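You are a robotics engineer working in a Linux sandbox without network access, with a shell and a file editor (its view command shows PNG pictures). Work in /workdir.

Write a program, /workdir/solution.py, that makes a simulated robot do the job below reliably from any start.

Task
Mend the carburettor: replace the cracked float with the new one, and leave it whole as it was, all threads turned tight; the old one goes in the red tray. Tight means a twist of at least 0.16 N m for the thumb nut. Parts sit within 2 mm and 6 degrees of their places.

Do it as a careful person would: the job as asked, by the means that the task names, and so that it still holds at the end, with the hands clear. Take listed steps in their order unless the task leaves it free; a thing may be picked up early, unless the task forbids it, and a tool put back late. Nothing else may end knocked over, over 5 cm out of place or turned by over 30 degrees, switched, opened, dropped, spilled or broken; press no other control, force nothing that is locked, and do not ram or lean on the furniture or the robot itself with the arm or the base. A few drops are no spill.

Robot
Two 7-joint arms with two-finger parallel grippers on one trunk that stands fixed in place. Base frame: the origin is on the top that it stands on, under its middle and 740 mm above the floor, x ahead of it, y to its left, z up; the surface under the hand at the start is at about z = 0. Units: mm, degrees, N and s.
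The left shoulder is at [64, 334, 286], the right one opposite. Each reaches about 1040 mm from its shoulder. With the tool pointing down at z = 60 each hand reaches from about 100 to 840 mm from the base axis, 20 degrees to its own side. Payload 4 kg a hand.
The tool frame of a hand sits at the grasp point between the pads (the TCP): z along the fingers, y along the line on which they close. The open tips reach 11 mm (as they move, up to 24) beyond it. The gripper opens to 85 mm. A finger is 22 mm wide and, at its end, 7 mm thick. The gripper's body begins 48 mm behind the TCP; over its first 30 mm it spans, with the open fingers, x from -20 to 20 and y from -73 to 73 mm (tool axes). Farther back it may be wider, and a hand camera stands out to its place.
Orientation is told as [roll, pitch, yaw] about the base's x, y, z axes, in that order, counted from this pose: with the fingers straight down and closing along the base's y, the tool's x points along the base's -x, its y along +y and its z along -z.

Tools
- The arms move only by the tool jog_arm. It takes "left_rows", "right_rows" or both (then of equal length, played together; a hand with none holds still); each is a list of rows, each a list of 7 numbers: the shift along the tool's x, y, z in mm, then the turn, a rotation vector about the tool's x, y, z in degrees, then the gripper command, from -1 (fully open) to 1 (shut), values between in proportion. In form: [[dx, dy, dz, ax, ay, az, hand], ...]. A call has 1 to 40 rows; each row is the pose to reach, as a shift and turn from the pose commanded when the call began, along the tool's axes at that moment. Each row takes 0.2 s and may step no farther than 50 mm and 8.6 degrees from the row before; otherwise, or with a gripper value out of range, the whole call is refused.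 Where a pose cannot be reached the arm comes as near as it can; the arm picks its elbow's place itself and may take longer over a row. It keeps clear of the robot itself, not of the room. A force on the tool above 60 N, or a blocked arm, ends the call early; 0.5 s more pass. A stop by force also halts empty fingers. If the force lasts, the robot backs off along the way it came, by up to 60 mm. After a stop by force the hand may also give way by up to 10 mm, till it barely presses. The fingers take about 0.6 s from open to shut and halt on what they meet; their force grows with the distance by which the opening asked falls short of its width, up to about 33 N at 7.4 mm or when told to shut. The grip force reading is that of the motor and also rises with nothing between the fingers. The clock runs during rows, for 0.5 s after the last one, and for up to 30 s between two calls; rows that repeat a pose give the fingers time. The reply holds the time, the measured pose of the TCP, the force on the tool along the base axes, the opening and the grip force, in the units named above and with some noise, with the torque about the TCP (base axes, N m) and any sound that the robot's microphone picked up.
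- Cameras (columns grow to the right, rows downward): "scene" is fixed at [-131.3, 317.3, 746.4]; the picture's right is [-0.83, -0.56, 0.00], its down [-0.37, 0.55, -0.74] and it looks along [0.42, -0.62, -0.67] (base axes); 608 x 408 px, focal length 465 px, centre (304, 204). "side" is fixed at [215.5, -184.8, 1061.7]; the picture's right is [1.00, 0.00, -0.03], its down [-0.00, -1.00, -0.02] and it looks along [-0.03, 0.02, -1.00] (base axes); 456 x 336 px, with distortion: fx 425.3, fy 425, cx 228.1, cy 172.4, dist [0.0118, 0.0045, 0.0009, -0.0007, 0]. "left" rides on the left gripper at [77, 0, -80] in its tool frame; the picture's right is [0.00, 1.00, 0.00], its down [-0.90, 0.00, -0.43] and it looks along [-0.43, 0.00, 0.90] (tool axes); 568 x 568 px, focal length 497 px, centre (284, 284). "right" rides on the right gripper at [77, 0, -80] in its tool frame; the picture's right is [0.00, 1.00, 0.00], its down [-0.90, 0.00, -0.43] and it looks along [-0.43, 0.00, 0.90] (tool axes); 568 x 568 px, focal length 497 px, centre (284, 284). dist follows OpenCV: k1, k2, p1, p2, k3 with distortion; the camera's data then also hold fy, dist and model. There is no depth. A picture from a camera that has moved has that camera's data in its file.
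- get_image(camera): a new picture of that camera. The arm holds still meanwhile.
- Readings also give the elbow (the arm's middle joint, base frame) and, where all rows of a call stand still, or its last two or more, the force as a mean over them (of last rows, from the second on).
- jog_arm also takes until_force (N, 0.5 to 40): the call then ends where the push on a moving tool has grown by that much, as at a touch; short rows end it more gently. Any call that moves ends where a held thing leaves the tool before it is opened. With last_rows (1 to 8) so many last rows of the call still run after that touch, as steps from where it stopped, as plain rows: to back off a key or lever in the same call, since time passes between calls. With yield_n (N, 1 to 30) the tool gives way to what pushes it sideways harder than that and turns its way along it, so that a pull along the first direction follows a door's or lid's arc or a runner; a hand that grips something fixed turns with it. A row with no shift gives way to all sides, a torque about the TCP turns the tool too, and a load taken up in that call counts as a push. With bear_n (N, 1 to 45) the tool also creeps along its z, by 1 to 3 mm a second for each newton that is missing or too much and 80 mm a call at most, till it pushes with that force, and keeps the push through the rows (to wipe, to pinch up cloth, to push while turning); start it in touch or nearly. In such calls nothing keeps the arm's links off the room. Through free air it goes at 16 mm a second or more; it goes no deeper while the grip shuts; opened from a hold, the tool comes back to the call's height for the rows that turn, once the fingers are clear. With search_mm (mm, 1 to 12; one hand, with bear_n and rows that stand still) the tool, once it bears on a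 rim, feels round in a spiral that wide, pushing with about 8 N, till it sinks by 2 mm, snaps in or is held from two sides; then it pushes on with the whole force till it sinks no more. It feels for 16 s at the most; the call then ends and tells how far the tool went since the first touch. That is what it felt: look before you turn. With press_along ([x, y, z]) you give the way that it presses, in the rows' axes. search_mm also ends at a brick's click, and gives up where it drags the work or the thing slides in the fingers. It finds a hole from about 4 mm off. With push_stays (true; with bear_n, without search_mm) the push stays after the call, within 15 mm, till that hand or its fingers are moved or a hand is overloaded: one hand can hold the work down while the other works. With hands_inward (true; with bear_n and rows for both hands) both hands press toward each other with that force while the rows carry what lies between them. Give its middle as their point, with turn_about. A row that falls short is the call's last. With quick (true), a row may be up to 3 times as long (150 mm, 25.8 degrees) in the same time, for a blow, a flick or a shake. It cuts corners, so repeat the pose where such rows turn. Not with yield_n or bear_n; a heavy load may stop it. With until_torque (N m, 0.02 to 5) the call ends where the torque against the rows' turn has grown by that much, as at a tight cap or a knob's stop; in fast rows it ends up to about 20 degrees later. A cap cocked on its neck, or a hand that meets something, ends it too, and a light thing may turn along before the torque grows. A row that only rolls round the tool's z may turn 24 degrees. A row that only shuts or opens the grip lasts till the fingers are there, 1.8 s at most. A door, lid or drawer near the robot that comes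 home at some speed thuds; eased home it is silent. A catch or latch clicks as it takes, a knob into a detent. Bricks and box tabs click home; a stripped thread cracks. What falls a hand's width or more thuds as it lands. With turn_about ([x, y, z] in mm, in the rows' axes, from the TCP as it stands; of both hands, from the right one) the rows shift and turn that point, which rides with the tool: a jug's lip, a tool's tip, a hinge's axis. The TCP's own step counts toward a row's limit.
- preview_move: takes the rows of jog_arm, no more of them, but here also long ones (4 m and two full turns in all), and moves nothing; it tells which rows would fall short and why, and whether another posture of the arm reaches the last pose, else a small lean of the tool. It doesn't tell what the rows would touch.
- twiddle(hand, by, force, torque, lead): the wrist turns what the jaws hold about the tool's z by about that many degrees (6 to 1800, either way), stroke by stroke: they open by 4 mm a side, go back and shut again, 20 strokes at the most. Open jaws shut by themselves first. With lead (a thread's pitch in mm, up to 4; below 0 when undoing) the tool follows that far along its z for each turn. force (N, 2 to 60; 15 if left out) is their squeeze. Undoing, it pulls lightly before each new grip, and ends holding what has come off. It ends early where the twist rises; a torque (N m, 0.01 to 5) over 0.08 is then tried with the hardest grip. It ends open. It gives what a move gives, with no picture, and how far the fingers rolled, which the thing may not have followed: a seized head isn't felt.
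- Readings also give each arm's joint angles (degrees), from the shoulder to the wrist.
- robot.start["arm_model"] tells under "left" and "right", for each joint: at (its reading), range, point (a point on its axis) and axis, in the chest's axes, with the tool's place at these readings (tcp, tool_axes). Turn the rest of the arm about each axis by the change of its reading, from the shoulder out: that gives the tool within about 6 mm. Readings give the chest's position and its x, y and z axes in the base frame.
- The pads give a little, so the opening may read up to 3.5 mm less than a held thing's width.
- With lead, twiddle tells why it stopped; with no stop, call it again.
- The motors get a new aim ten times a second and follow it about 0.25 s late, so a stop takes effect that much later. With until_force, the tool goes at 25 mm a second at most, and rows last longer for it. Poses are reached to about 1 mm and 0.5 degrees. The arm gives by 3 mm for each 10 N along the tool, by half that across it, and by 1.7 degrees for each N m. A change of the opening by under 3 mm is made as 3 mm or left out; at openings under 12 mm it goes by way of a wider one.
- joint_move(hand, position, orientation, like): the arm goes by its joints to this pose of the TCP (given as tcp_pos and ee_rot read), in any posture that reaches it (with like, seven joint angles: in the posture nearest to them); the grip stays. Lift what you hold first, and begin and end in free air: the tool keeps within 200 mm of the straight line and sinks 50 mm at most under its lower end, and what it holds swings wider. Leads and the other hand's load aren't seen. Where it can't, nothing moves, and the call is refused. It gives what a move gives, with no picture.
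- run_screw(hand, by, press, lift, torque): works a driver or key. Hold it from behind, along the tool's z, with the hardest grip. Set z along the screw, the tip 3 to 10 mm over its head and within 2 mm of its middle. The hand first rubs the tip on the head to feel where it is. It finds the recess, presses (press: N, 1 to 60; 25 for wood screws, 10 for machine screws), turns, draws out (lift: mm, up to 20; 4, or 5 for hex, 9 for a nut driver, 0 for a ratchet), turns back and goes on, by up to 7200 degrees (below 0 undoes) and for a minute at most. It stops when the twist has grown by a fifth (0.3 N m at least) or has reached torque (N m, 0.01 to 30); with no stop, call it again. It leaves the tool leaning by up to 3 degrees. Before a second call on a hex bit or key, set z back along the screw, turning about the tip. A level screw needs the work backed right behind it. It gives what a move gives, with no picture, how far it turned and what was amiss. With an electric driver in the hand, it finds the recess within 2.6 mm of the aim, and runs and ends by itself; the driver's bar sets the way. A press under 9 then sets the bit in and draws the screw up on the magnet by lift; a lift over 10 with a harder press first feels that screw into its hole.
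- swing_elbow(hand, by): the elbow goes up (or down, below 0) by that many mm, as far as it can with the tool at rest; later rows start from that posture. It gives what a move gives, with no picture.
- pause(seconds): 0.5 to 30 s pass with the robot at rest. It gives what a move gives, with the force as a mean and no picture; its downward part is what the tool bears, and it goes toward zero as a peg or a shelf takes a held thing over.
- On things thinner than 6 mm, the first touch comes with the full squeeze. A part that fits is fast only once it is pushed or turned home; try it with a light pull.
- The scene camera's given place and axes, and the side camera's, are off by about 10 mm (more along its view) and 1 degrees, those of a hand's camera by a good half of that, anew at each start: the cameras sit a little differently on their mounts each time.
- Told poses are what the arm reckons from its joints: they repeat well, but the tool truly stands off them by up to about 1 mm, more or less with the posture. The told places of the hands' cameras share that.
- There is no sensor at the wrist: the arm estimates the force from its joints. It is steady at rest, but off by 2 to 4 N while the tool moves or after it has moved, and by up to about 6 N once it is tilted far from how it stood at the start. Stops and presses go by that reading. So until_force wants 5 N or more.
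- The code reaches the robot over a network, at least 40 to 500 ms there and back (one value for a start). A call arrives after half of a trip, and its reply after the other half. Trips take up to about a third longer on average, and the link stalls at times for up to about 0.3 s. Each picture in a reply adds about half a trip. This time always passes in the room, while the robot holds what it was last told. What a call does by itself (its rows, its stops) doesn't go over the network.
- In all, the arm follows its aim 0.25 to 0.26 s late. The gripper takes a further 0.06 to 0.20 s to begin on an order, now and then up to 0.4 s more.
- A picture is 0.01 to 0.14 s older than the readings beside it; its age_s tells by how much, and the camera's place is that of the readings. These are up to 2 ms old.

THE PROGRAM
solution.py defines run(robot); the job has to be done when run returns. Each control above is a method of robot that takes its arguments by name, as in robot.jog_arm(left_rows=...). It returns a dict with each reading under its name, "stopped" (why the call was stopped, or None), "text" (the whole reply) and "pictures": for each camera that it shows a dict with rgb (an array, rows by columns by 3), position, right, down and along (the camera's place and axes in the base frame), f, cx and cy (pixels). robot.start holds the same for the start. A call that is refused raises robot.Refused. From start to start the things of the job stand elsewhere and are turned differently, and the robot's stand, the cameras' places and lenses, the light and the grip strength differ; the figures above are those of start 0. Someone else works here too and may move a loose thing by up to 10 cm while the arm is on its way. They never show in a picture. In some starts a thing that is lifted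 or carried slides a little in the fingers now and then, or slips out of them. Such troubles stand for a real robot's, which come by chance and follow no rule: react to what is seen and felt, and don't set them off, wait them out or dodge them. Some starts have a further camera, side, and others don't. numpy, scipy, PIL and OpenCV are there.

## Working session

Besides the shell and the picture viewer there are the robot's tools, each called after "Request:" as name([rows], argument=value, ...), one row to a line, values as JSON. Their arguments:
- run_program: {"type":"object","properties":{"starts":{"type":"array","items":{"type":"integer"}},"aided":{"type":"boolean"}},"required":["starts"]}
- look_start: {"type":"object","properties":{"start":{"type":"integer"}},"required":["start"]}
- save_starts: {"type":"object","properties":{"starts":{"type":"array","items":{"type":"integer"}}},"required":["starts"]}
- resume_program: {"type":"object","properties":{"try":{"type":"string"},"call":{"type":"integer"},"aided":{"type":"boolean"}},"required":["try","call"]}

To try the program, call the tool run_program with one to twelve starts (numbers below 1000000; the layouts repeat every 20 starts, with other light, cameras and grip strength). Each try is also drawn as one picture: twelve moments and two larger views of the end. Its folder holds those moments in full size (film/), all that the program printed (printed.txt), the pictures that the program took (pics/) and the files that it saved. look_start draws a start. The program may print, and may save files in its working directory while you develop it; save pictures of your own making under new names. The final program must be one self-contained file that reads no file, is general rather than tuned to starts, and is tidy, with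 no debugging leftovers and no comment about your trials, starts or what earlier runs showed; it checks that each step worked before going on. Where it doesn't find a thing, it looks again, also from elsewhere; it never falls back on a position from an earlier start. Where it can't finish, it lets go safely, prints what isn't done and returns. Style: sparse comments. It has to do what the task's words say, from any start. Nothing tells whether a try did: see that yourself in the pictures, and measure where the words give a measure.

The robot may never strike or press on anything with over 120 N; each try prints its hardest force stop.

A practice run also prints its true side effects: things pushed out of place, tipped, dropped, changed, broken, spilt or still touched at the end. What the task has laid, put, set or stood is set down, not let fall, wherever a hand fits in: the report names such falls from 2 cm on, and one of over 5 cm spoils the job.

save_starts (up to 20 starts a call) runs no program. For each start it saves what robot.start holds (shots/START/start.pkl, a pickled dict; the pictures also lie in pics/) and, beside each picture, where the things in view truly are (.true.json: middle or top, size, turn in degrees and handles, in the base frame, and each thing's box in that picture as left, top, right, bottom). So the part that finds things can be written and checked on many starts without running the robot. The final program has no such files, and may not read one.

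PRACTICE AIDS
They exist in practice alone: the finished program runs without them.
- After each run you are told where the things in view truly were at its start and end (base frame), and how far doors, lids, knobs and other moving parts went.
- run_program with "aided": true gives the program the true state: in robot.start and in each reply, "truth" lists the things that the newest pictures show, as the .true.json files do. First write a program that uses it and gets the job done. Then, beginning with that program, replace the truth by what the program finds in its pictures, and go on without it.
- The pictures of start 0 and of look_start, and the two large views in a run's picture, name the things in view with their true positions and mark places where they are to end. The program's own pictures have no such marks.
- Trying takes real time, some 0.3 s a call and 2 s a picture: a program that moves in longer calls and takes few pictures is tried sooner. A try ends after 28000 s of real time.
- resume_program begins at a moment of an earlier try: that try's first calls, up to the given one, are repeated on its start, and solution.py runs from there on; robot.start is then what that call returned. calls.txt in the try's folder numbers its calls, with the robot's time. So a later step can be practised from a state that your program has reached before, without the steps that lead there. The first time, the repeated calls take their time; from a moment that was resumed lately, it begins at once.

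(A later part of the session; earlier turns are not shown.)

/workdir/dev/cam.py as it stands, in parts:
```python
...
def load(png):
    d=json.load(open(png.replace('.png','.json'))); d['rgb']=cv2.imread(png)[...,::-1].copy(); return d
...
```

View /workdir/pics/a.png

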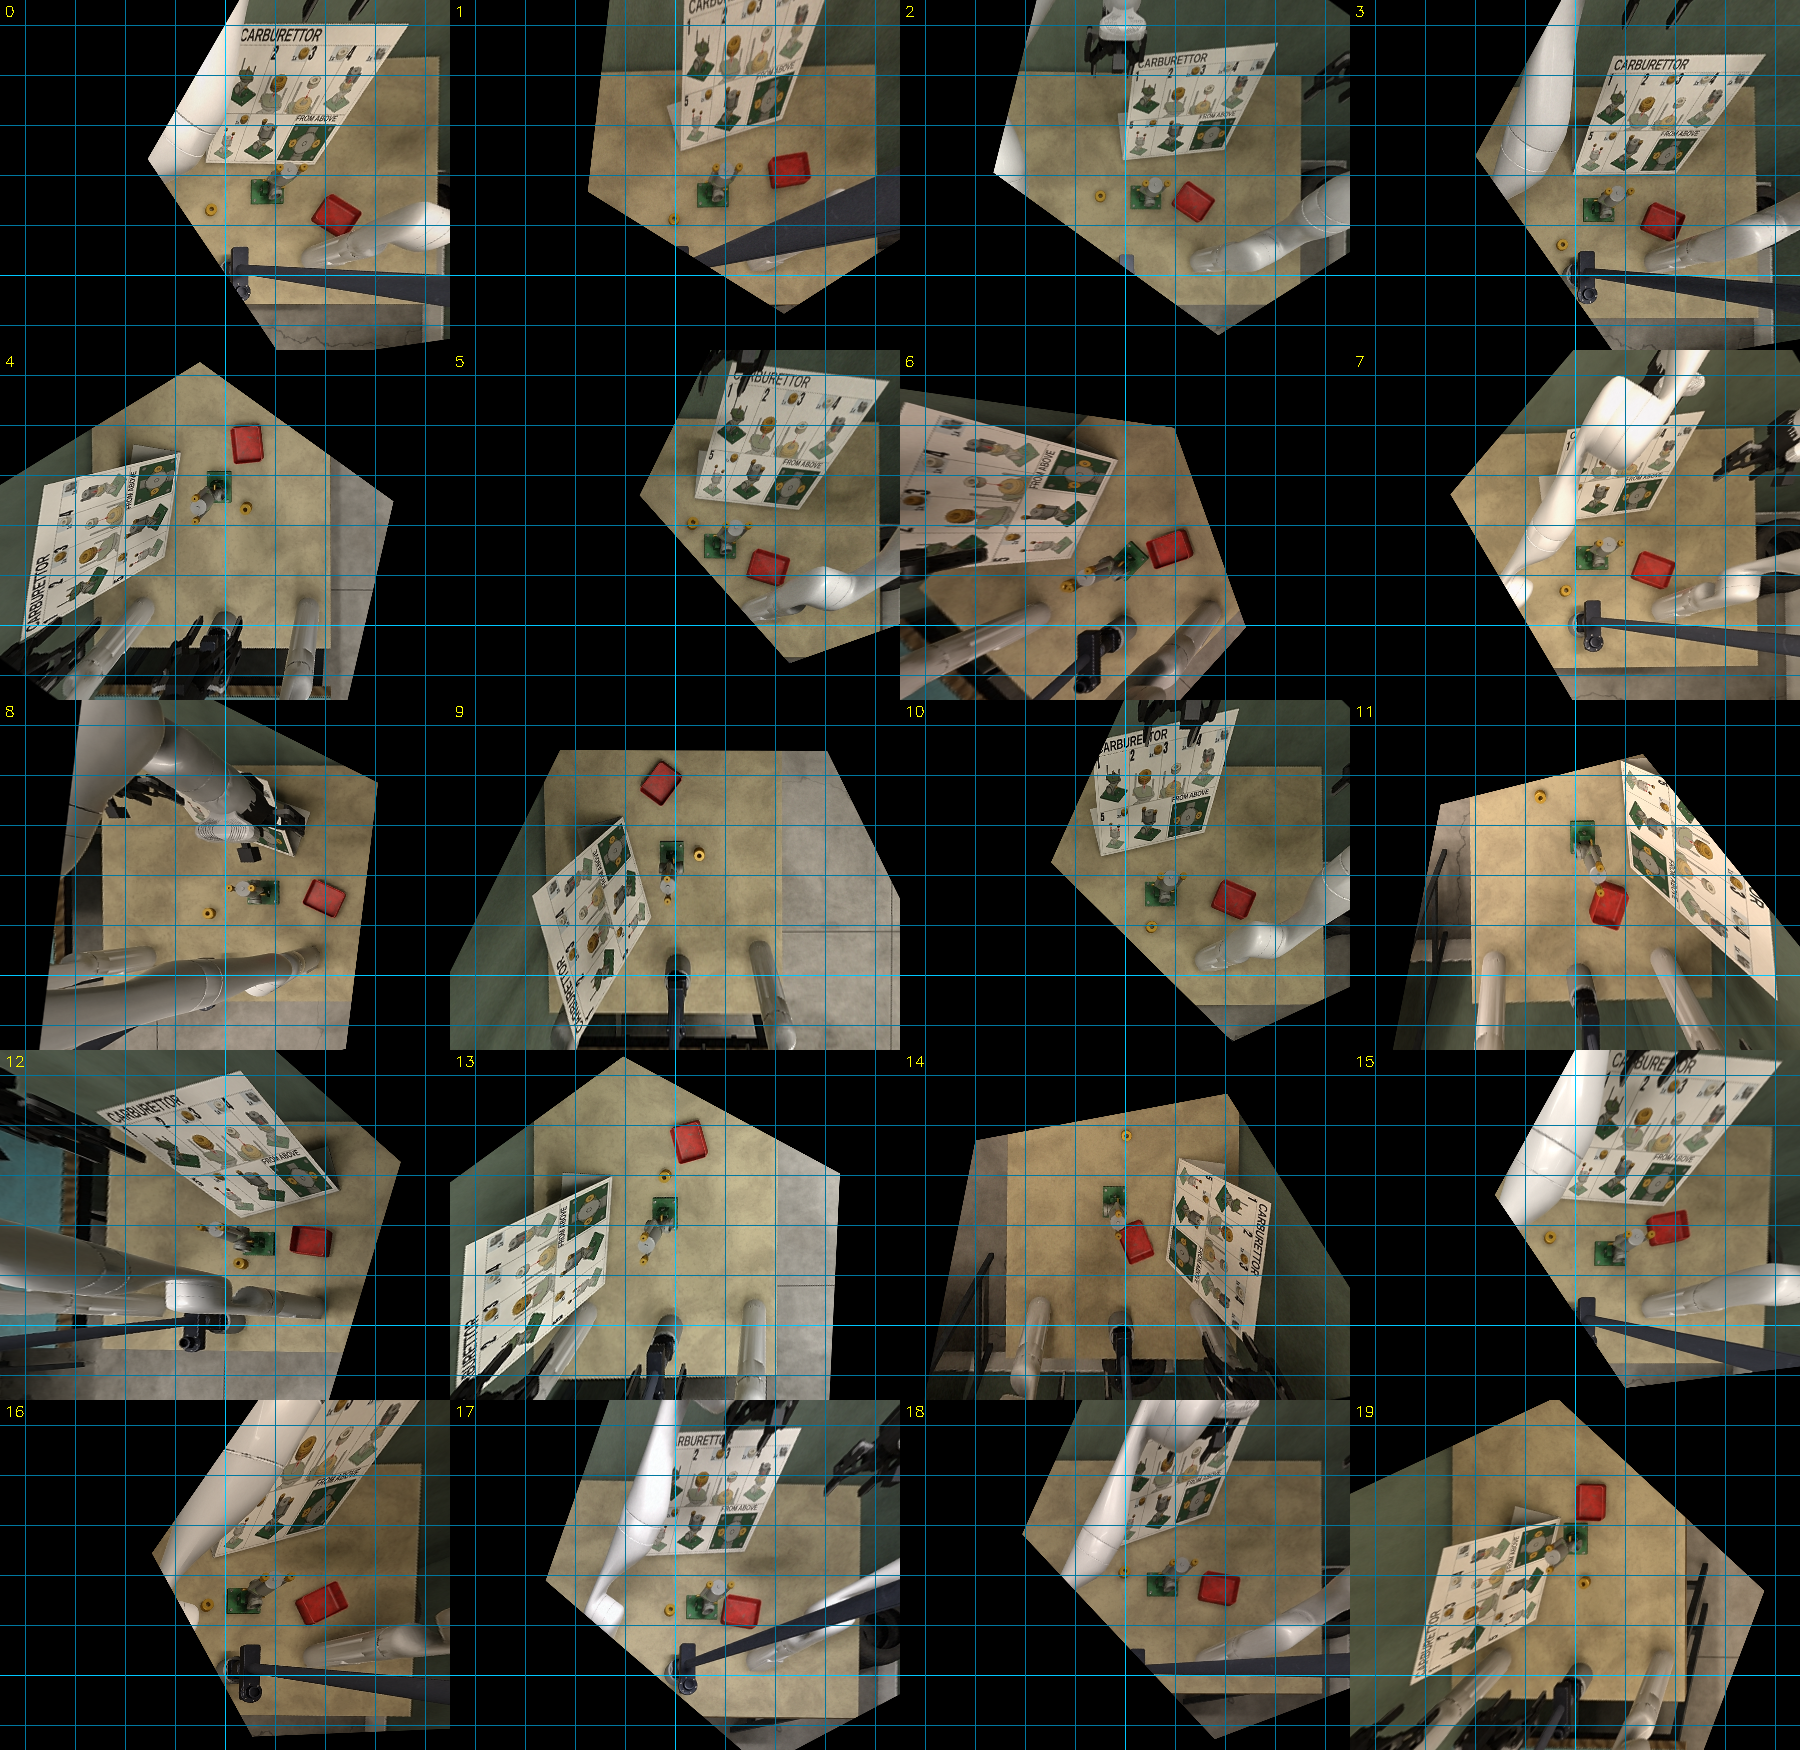

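View /workdir/pics/b.png

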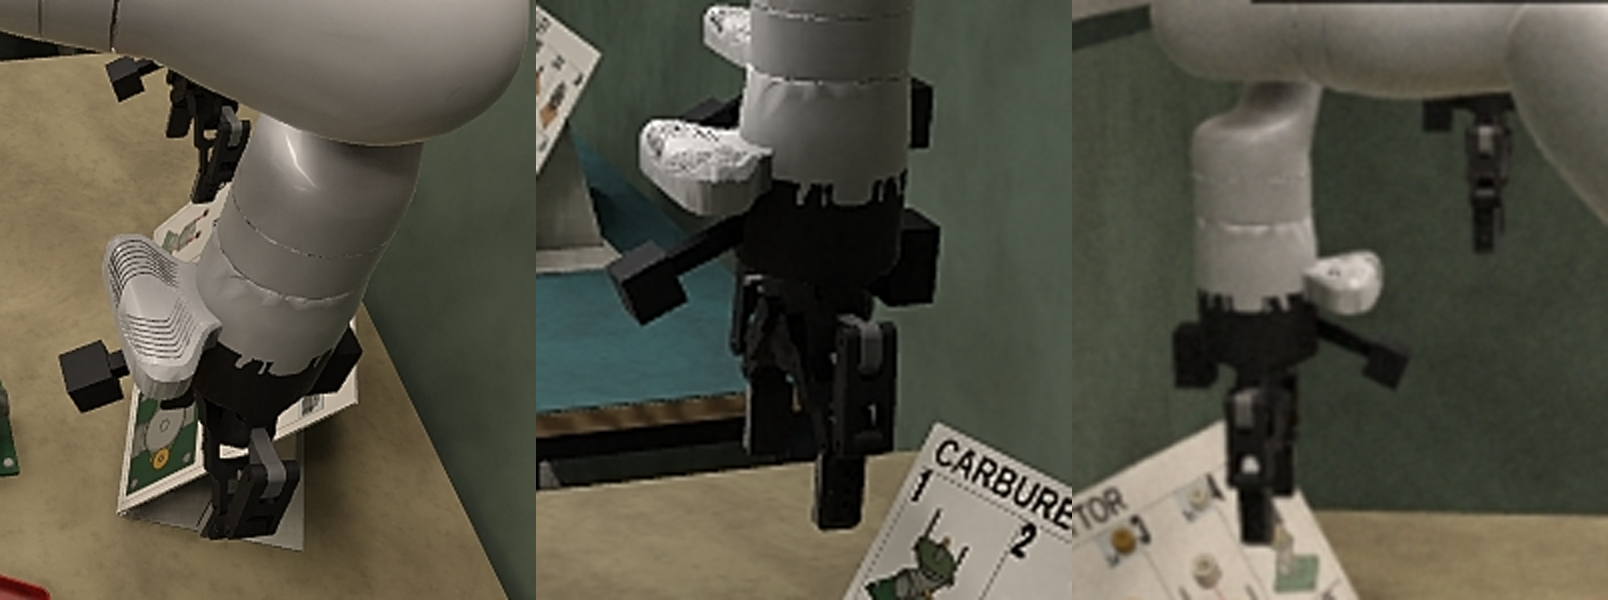

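```bash
cd /workdir; ls; ls dev runs; cat dev/base2.py; cat dev/cam.py; cat m.py
```

```text
dev
dump.py
m.py
pics
runs
shots
solution.py
start0
dev:
base.py
base2.py
cam.py
e1.py
e2.py
e3.py
e4.py
e5.py
e6.py
e7.py
e8.py

runs:
002_start0
003_start0
004_start0
005_start0
006_start0
007_start0
008_start0
009_start0
010_start0
011_start0
import numpy as np, cv2, json, pickle, time
from scipy.spatial.transform import Rotation as Rot
R0=np.diag([-1.,1,-1])
def rpy(r): return Rot.from_euler('xyz',r,degrees=True).as_matrix()@R0
def down(yaw): return rpy([0,0,yaw])
def rv(a): return Rot.from_rotvec(a,degrees=True).as_matrix()
def extra(o):
    known=('left_','right_','chest','t:','right joints allow','left joints allow')
    return ' | '.join(l for l in o['text'].split('\n') if not l.startswith(known))
class Arm:
    def __init__(s,robot,side,shared):
        s.r=robot; s.side=side; s.sh=shared; s.g=-1.0; s.sync()
    def sync(s): s.cp=s.p; s.cR=s.R
    def get(s,k): return s.sh['last'][s.side+'_'+k]
    @property
    def p(s): return np.array(s.get('tcp_pos'))
    @property
    def R(s): return rpy(s.get('ee_rot'))
    def call(s,name,**kw):
        o=getattr(s.r,name)(**kw); s.sh['last']={**s.sh['last'],**o}; s.o=o; return o
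    def jog(s,rows,**kw):
        o=s.call('jog_arm',**{s.side+'_rows':[[float(x) for x in r] for r in rows]},**kw)
        s.cp=s.cp+s.cR@np.array(rows[-1][:3]); s.cR=s.cR@rv(rows[-1][3:6])
        if o['stopped'] or 'bear_n' in kw or 'out of reach' in o['text']: s.sync()
        return o
    def move(s,p=None,R=None,step=40,g=None,hold=0,astep=8,**kw):
        if g is not None: s.g=g
        p=s.cp if p is None else np.array(p,float); R=s.cR if R is None else R
        d=s.cR.T@(p-s.cp); a=Rot.from_matrix(s.cR.T@R).as_rotvec(degrees=True)
        n=int(max(1,np.ceil(np.linalg.norm(d)/step),np.ceil(np.linalg.norm(a)/astep)))
        rows=[[*(d*k/n),*(a*k/n),s.g] for k in range(1,n+1)]
        rows+= [rows[-1]]*hold
        return s.jog(rows,**kw)
    def roll(s,a,dz=0,astep=23.9,**kw):
        n=int(np.ceil(abs(a)/astep))
        return s.jog([[0,0,dz*k/n,0,0,a*k/n,s.g] for k in range(1,n+1)],**kw)
    def grip(s,w,n=1):
        s.g=float(np.clip(1-2*w/85,-1,1)); return s.jog([[0,0,0,0,0,0,s.g]]*n)
    def show(s,tag=''):
        o=s.sh['last']
        print(tag,'t',o['t'],s.get('tcp_pos'),s.get('ee_rot'),'err',np.round(s.p-s.cp,1),'F',s.get('wrist_force'),'T',s.get('wrist_torque'),'w',s.get('width'),s.get('finger_force'),'J',[round(j) for j in s.get('joint angles')],'|',extra(s.o))
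    def pic(s,cam=None):
        cam=cam or s.side
        return s.call('get_image',camera=cam)['pictures'][cam]
def things(o,name):
    return [t for t in o['truth'] if t['name']==name]
def ptruth(o,skip=('leaflet','red tray')):
    print('    TRUTH','; '.join(f"{x['name']} {x.get('centre')} {x['size']} y{x['yaw']} t{x.get('tilt')}" for x in o.get('truth') or [] if x['name'] not in skip))
import numpy as np, cv2, json, pickle
def load(png):
    d=json.load(open(png.replace('.png','.json'))); d['rgb']=cv2.imread(png)[...,::-1].copy(); return d
def proj(c,P):
    M=np.array([c['right'],c['down'],c['along']]); q=(np.asarray(P,float)-c['position'])@M.T
    return np.stack([c['cx']+c['f']*q[...,0]/q[...,2],c['cy']+c['f']*q[...,1]/q[...,2]],-1)
def back(c,uv,z):
    M=np.array([c['right'],c['down'],c['along']]); uv=np.asarray(uv,float)
    d=np.stack([(uv[...,0]-c['cx'])/c['f'],(uv[...,1]-c['cy'])/c['f'],np.ones(uv.shape[:-1])],-1)@M
    return np.array(c['position'])+d*((z-c['position'][2])/d[...,2])[...,None]
import cv2, numpy as np, sys
def montage(files,out,cols,size=None,labels=None):
    ims=[cv2.imread(f) if isinstance(f,str) else f for f in files]
    if size is None: size=(ims[0].shape[1],ims[0].shape[0])
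    ims=[cv2.resize(i,size,interpolation=cv2.INTER_CUBIC if i.shape[1]<size[0] else cv2.INTER_AREA) for i in ims]
    if labels:
        for i,l in zip(ims,labels): cv2.putText(i,str(l),(4,16),0,0.5,(0,255,255),1)
    while len(ims)%cols: ims.append(np.zeros_like(ims[0]))
    cv2.imwrite(out,np.vstack([np.hstack(ims[r*cols:(r+1)*cols]) for r in range(len(ims)//cols)]))
if __name__=='__main__':
    montage(sys.argv[4:],sys.argv[1],int(sys.argv[2]),None if sys.argv[3]=='0' else tuple(map(int,sys.argv[3].split('x'))),[f.split('/')[-1] for f in sys.argv[4:]])
```

```bash
cd /workdir; cat shots/0/pics/000_scene.true.json | head -c 5000; echo; cat shots/0/pics/000_scene.json; echo; cat shots/0/pics/000_left.json; python3 - <<'E'
import pickle
s=pickle.load(open('shots/0/start.pkl','rb'))
print(s.keys())
print(s['arm_model'])
print(s['text'])
E
```

```text
{"time_s": 0.0, "things": [{"name": "new float", "centre": [249.0, 70.0, 9.0], "size": [44.0, 44.0, 18.0], "yaw": 170.0, "tilt": 0, "foot_top_z": [0.0, 18.0], "box": [189, 341, 216, 368]}, {"name": "float chamber cover", "centre": [320.0, -150.0, 104.0], "size": [92.0, 56.0, 40.0], "yaw": -90.0, "tilt": 0, "foot_top_z": [84.0, 124.0], "box": [228, 208, 263, 246]}, {"name": "thumb nut", "centre": [320.0, -112.0, 127.0], "size": [23.0, 23.0, 14.0], "yaw": -90.0, "tilt": 0, "foot_top_z": [120.0, 134.0], "box": [225, 221, 238, 233]}, {"name": "thumb nut", "centre": [320.0, -188.0, 127.0], "size": [23.0, 23.0, 14.0], "yaw": -90.0, "tilt": 0, "foot_top_z": [120.0, 134.0], "box": [251, 198, 263, 209]}, {"name": "red tray", "top": [216.0, -403.0, 4.0], "size": [132.0, 102.0], "yaw": -123.0}, {"name": "leaflet", "centre": [526.0, -123.0, 133.0], "size": [420.0, 193.0, 265.0], "yaw": -92.0, "tilt": 0, "foot_top_z": [0.0, 265.0], "box":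 [28, 75, 264, 313]}, {"name": "red tray", "centre": [216.0, -403.0, 14.0], "size": [140.0, 110.0, 28.0], "yaw": -123.0, "tilt": 0, "foot_top_z": [0.0, 28.0], "box": [319, 179, 388, 230]}]}
{"position": [-131.3, 317.3, 746.4], "right": [-0.8286, -0.5598, 0.0], "down": [-0.3741, 0.5538, -0.7439], "along": [0.4164, -0.6164, -0.6683], "f": 465.0, "cx": 304.0, "cy": 204.0, "age_s": 0.036}
{"position": [380.0, -51.2, 447.1], "right": [0.0009, 1.0, 0.0016], "down": [0.9046, -0.0015, 0.4263], "along": [0.4263, 0.001, -0.9046], "f": 496.6, "cx": 284.0, "cy": 284.0, "age_s": 0.046}dict_keys(['stopped', 'text', 't', 'left_tcp_pos', 'left_ee_rot', 'left_wrist_force', 'left_wrist_torque', 'left_width', 'left_finger_force', 'left_joint angles', 'left_elbow', 'right_tcp_pos', 'right_ee_rot', 'right_wrist_force', 'right_wrist_torque', 'right_width', 'right_finger_force', 'right_joint angles', 'right_elbow', 'chest position', 'chest axes', 'pictures', 'arm_model'])
{'left': {'at': [46.84, 34.66, 7.53, 47.09, -4.41, 98.59, 138.74], 'range': [[-175.0, 175.0], [-126.0, 126.0], [-175.0, 175.0], [2.0, 145.0], [-175.0, 175.0], [-117.0, 117.0], [-175.0, 175.0]], 'point': [[60.0, 330.0, -128.3], [63.9, 333.7, 0.0], [150.4, 250.8, 173.1], [228.1, 158.7, 345.7], [378.9, 17.9, 375.8], [457.6, -51.4, 391.4], [457.0, -51.5, 224.0]], 'axis': [[0.0, 0.0, -1.0], [0.7294, 0.684, 0.0], [0.389, -0.4148, 0.8226], [0.6494, 0.7568, 0.0745], [0.7434, -0.6524, 0.1471], [0.6598, 0.7515, -0.0016], [-0.0028, 0.0003, -1.0]], 'slides': [False, False, False, False, False, False, False], 'tcp': [456.6, -51.4, 81.9], 'tool_axes': [[-1.0, 0.0004, 0.0028], [0.0004, 1.0, 0.0003], [-0.0028, 0.0003, -1.0]]}, 'right': {'at': [-23.14, 20.7, 19.82, 82.03, -7.03, 78.48, -136.79], 'range': [[-175.0, 175.0], [-126.0, 126.0], [-175.0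, 175.0], [2.0, 145.0], [-175.0, 175.0], [-117.0, 117.0], [-175.0, 175.0]], 'point': [[60.0, -330.0, -128.3], [57.9, -334.9, 0.0], [123.8, -370.0, 196.8], [196.4, -394.5, 392.9], [349.5, -529.6, 350.5], [425.3, -600.5, 329.3], [425.5, -600.3, 161.8]], 'axis': [[0.0, 0.0, 1.0], [0.393, 0.9196, 0.0], [-0.3251, 0.1389, -0.9354], [0.6613, 0.7405, -0.1199], [-0.7145, 0.6705, 0.1998], [0.6843, 0.7292, 0.0], [0.0, -0.0001, 1.0]], 'slides': [False, False, False, False, False, False, False], 'tcp': [425.5, -600.3, 19.8], 'tool_axes': [[-1.0, -0.0006, 0.0], [-0.0006, 1.0, 0.0001], [0.0, 0.0001, -1.0]]}}
t: 0.0
left_tcp_pos: [456.5, -51.5, 367.7]
left_ee_rot: [0.0, 0.2, 0.0]
left_wrist_force: [0.1, 0.0, 0.0]
left_wrist_torque: [0.0, 0.02, 0.0]
left_width: 85.3
left_finger_force: 0.1
left_joint angles: [46.8, 34.7, 7.5, 47.1, -4.4, 98.6, 138.7]
left_elbow: [228.0, 158.9, 631.0]
right_tcp_pos: [425.5, -600.3, 305.6]
right_ee_rot: [0.0, 0.0, 0.0]
right_wrist_force: [-0.2, -0.1, 0.1]
right_wrist_torque: [0.01, -0.02, 0.0]
right_width: 85.3
right_finger_force: 0.0
right_joint angles: [-23.1, 20.7, 19.8, 82.0, -7.0, 78.5, -136.8]
right_elbow: [196.0, -395.1, 678.9]
chest position: [-0.0, -0.0, 285.9]
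chest axes: [[1.0, 0.0, 0.0], [0.0, 1.0, 0.0], [0.0, 0.0, 1.0]]
```

```bash
cd /workdir; python3 m.py /tmp/m0.png 4 456x306 shots/{0,1,2,3,4,5,6,7,8,9,10,11}/pics/000_scene.png; ls runs/007_start0/pics | head -50; ls runs/005_start0/pics | head -50
```

```text
173_right.json
173_right.png
176_right.json
176_right.png
178_right.json
178_right.png
181_right.json
181_right.png
188_right.json
188_right.png
191_right.json
191_right.png
193_right.json
193_right.png
195_right.json
195_right.png
198_right.json
198_right.png
205_right.json
205_right.png
208_right.json
208_right.png
210_right.json
210_right.png
212_right.json
212_right.png
214_right.json
214_right.png
217_right.json
217_right.png
000_left.json
000_left.png
000_right.json
000_right.png
000_scene.json
000_scene.png
000_side.json
000_side.png
066_right.json
066_right.png
069_right.json
069_right.png
076_right.json
076_right.png
135_right.json
135_right.png
137_right.json
137_right.png
144_right.json
144_right.png
147_right.json
147_right.png
149_right.json
149_right.png
151_right.json
151_right.png
153_right.json
153_right.png
156_right.json
156_right.png
157_scene.json
157_scene.png
163_right.json
163_right.png
166_right.json
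166_right.png
168_right.json
168_right.png
171_right.json
171_right.png
172_scene.json
172_scene.png
```

View /tmp/m0.png

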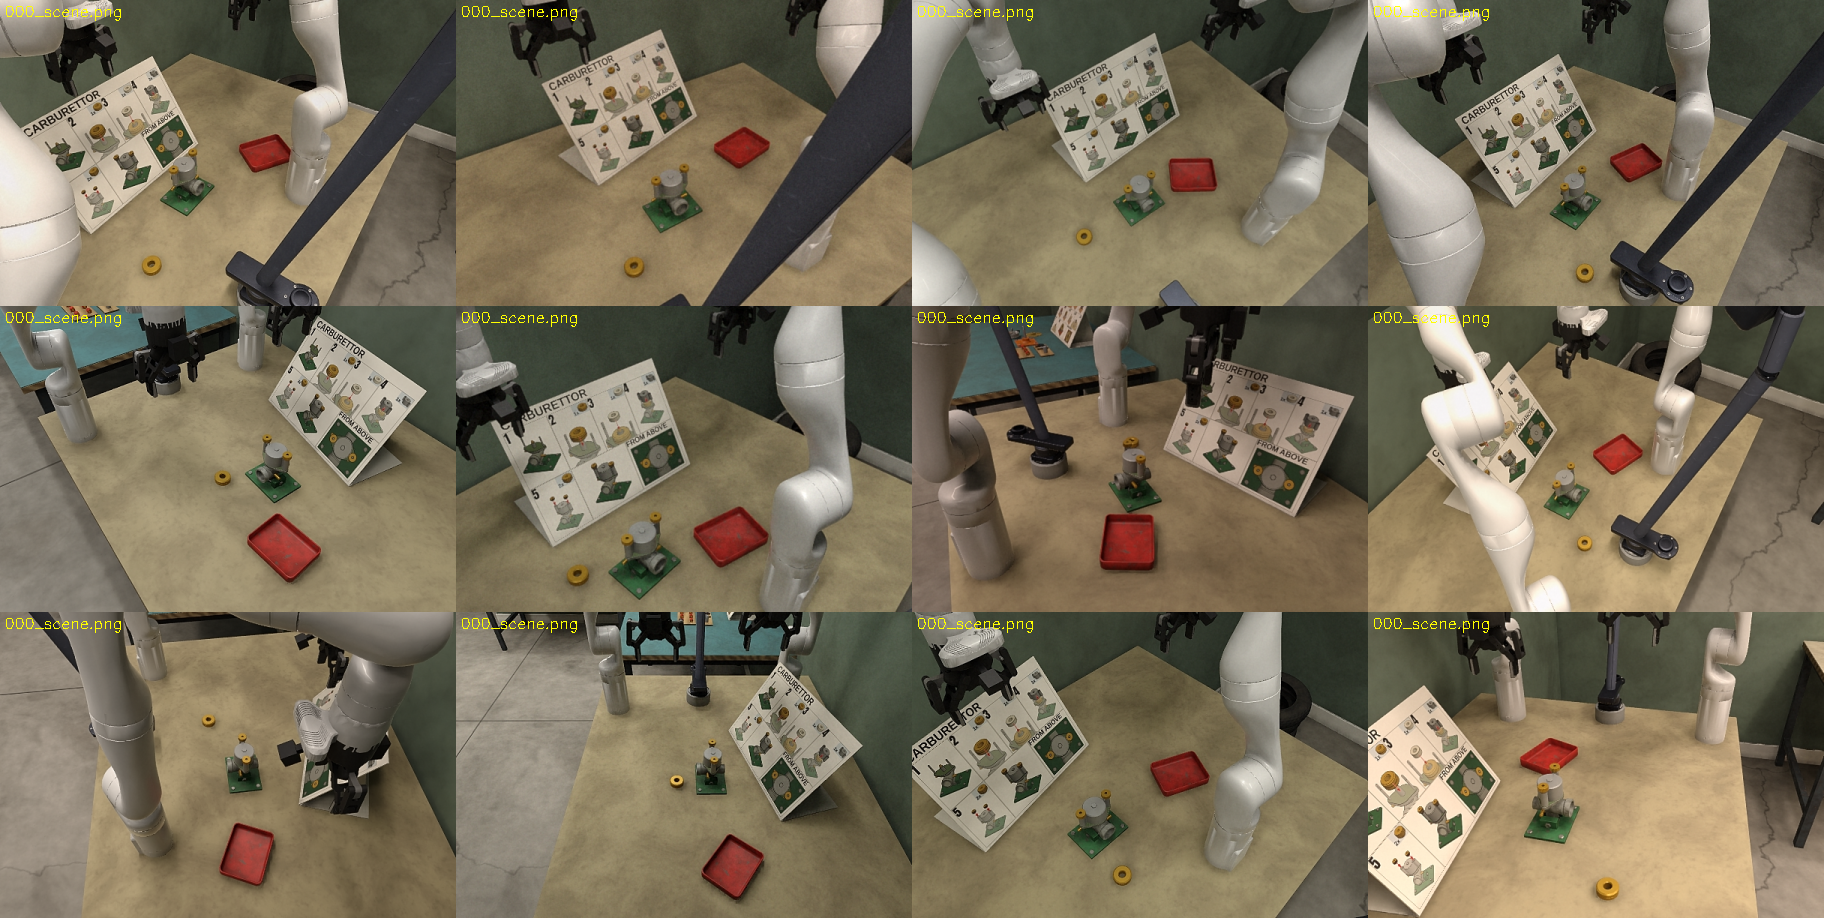

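```bash
cd /workdir; python3 m.py /tmp/m1.png 4 454x454 runs/005_start0/pics/{066,069,076,135,137,144,147,149,151,153,156,163}_right.png; python3 m.py /tmp/m2.png 4 454x454 runs/007_start0/pics/{173,176,178,181,188,191,193,195,198,205,208,210}_right.png; ls runs/003_start0/pics runs/008_start0/pics
```

```text
runs/003_start0/pics:
000_left.json
000_left.png
000_right.json
000_right.png
000_scene.json
000_scene.png
000_side.json
000_side.png
005_right.json
005_right.png
007_right.json
007_right.png
009_right.json
009_right.png
011_right.json
011_right.png
014_right.json
014_right.png
016_right.json
016_right.png
018_right.json
018_right.png
021_right.json
021_right.png
026_right.json
026_right.png
030_right.json
030_right.png
032_right.json
032_right.png

runs/008_start0/pics:
226_right.json
226_right.png
255_right.json
255_right.png
262_right.json
262_right.png
290_right.json
290_right.png
297_right.json
297_right.png
300_right.json
300_right.png
327_right.json
327_right.png
333_right.json
333_right.png
336_right.json
336_right.png
359_right.json
359_right.png
```

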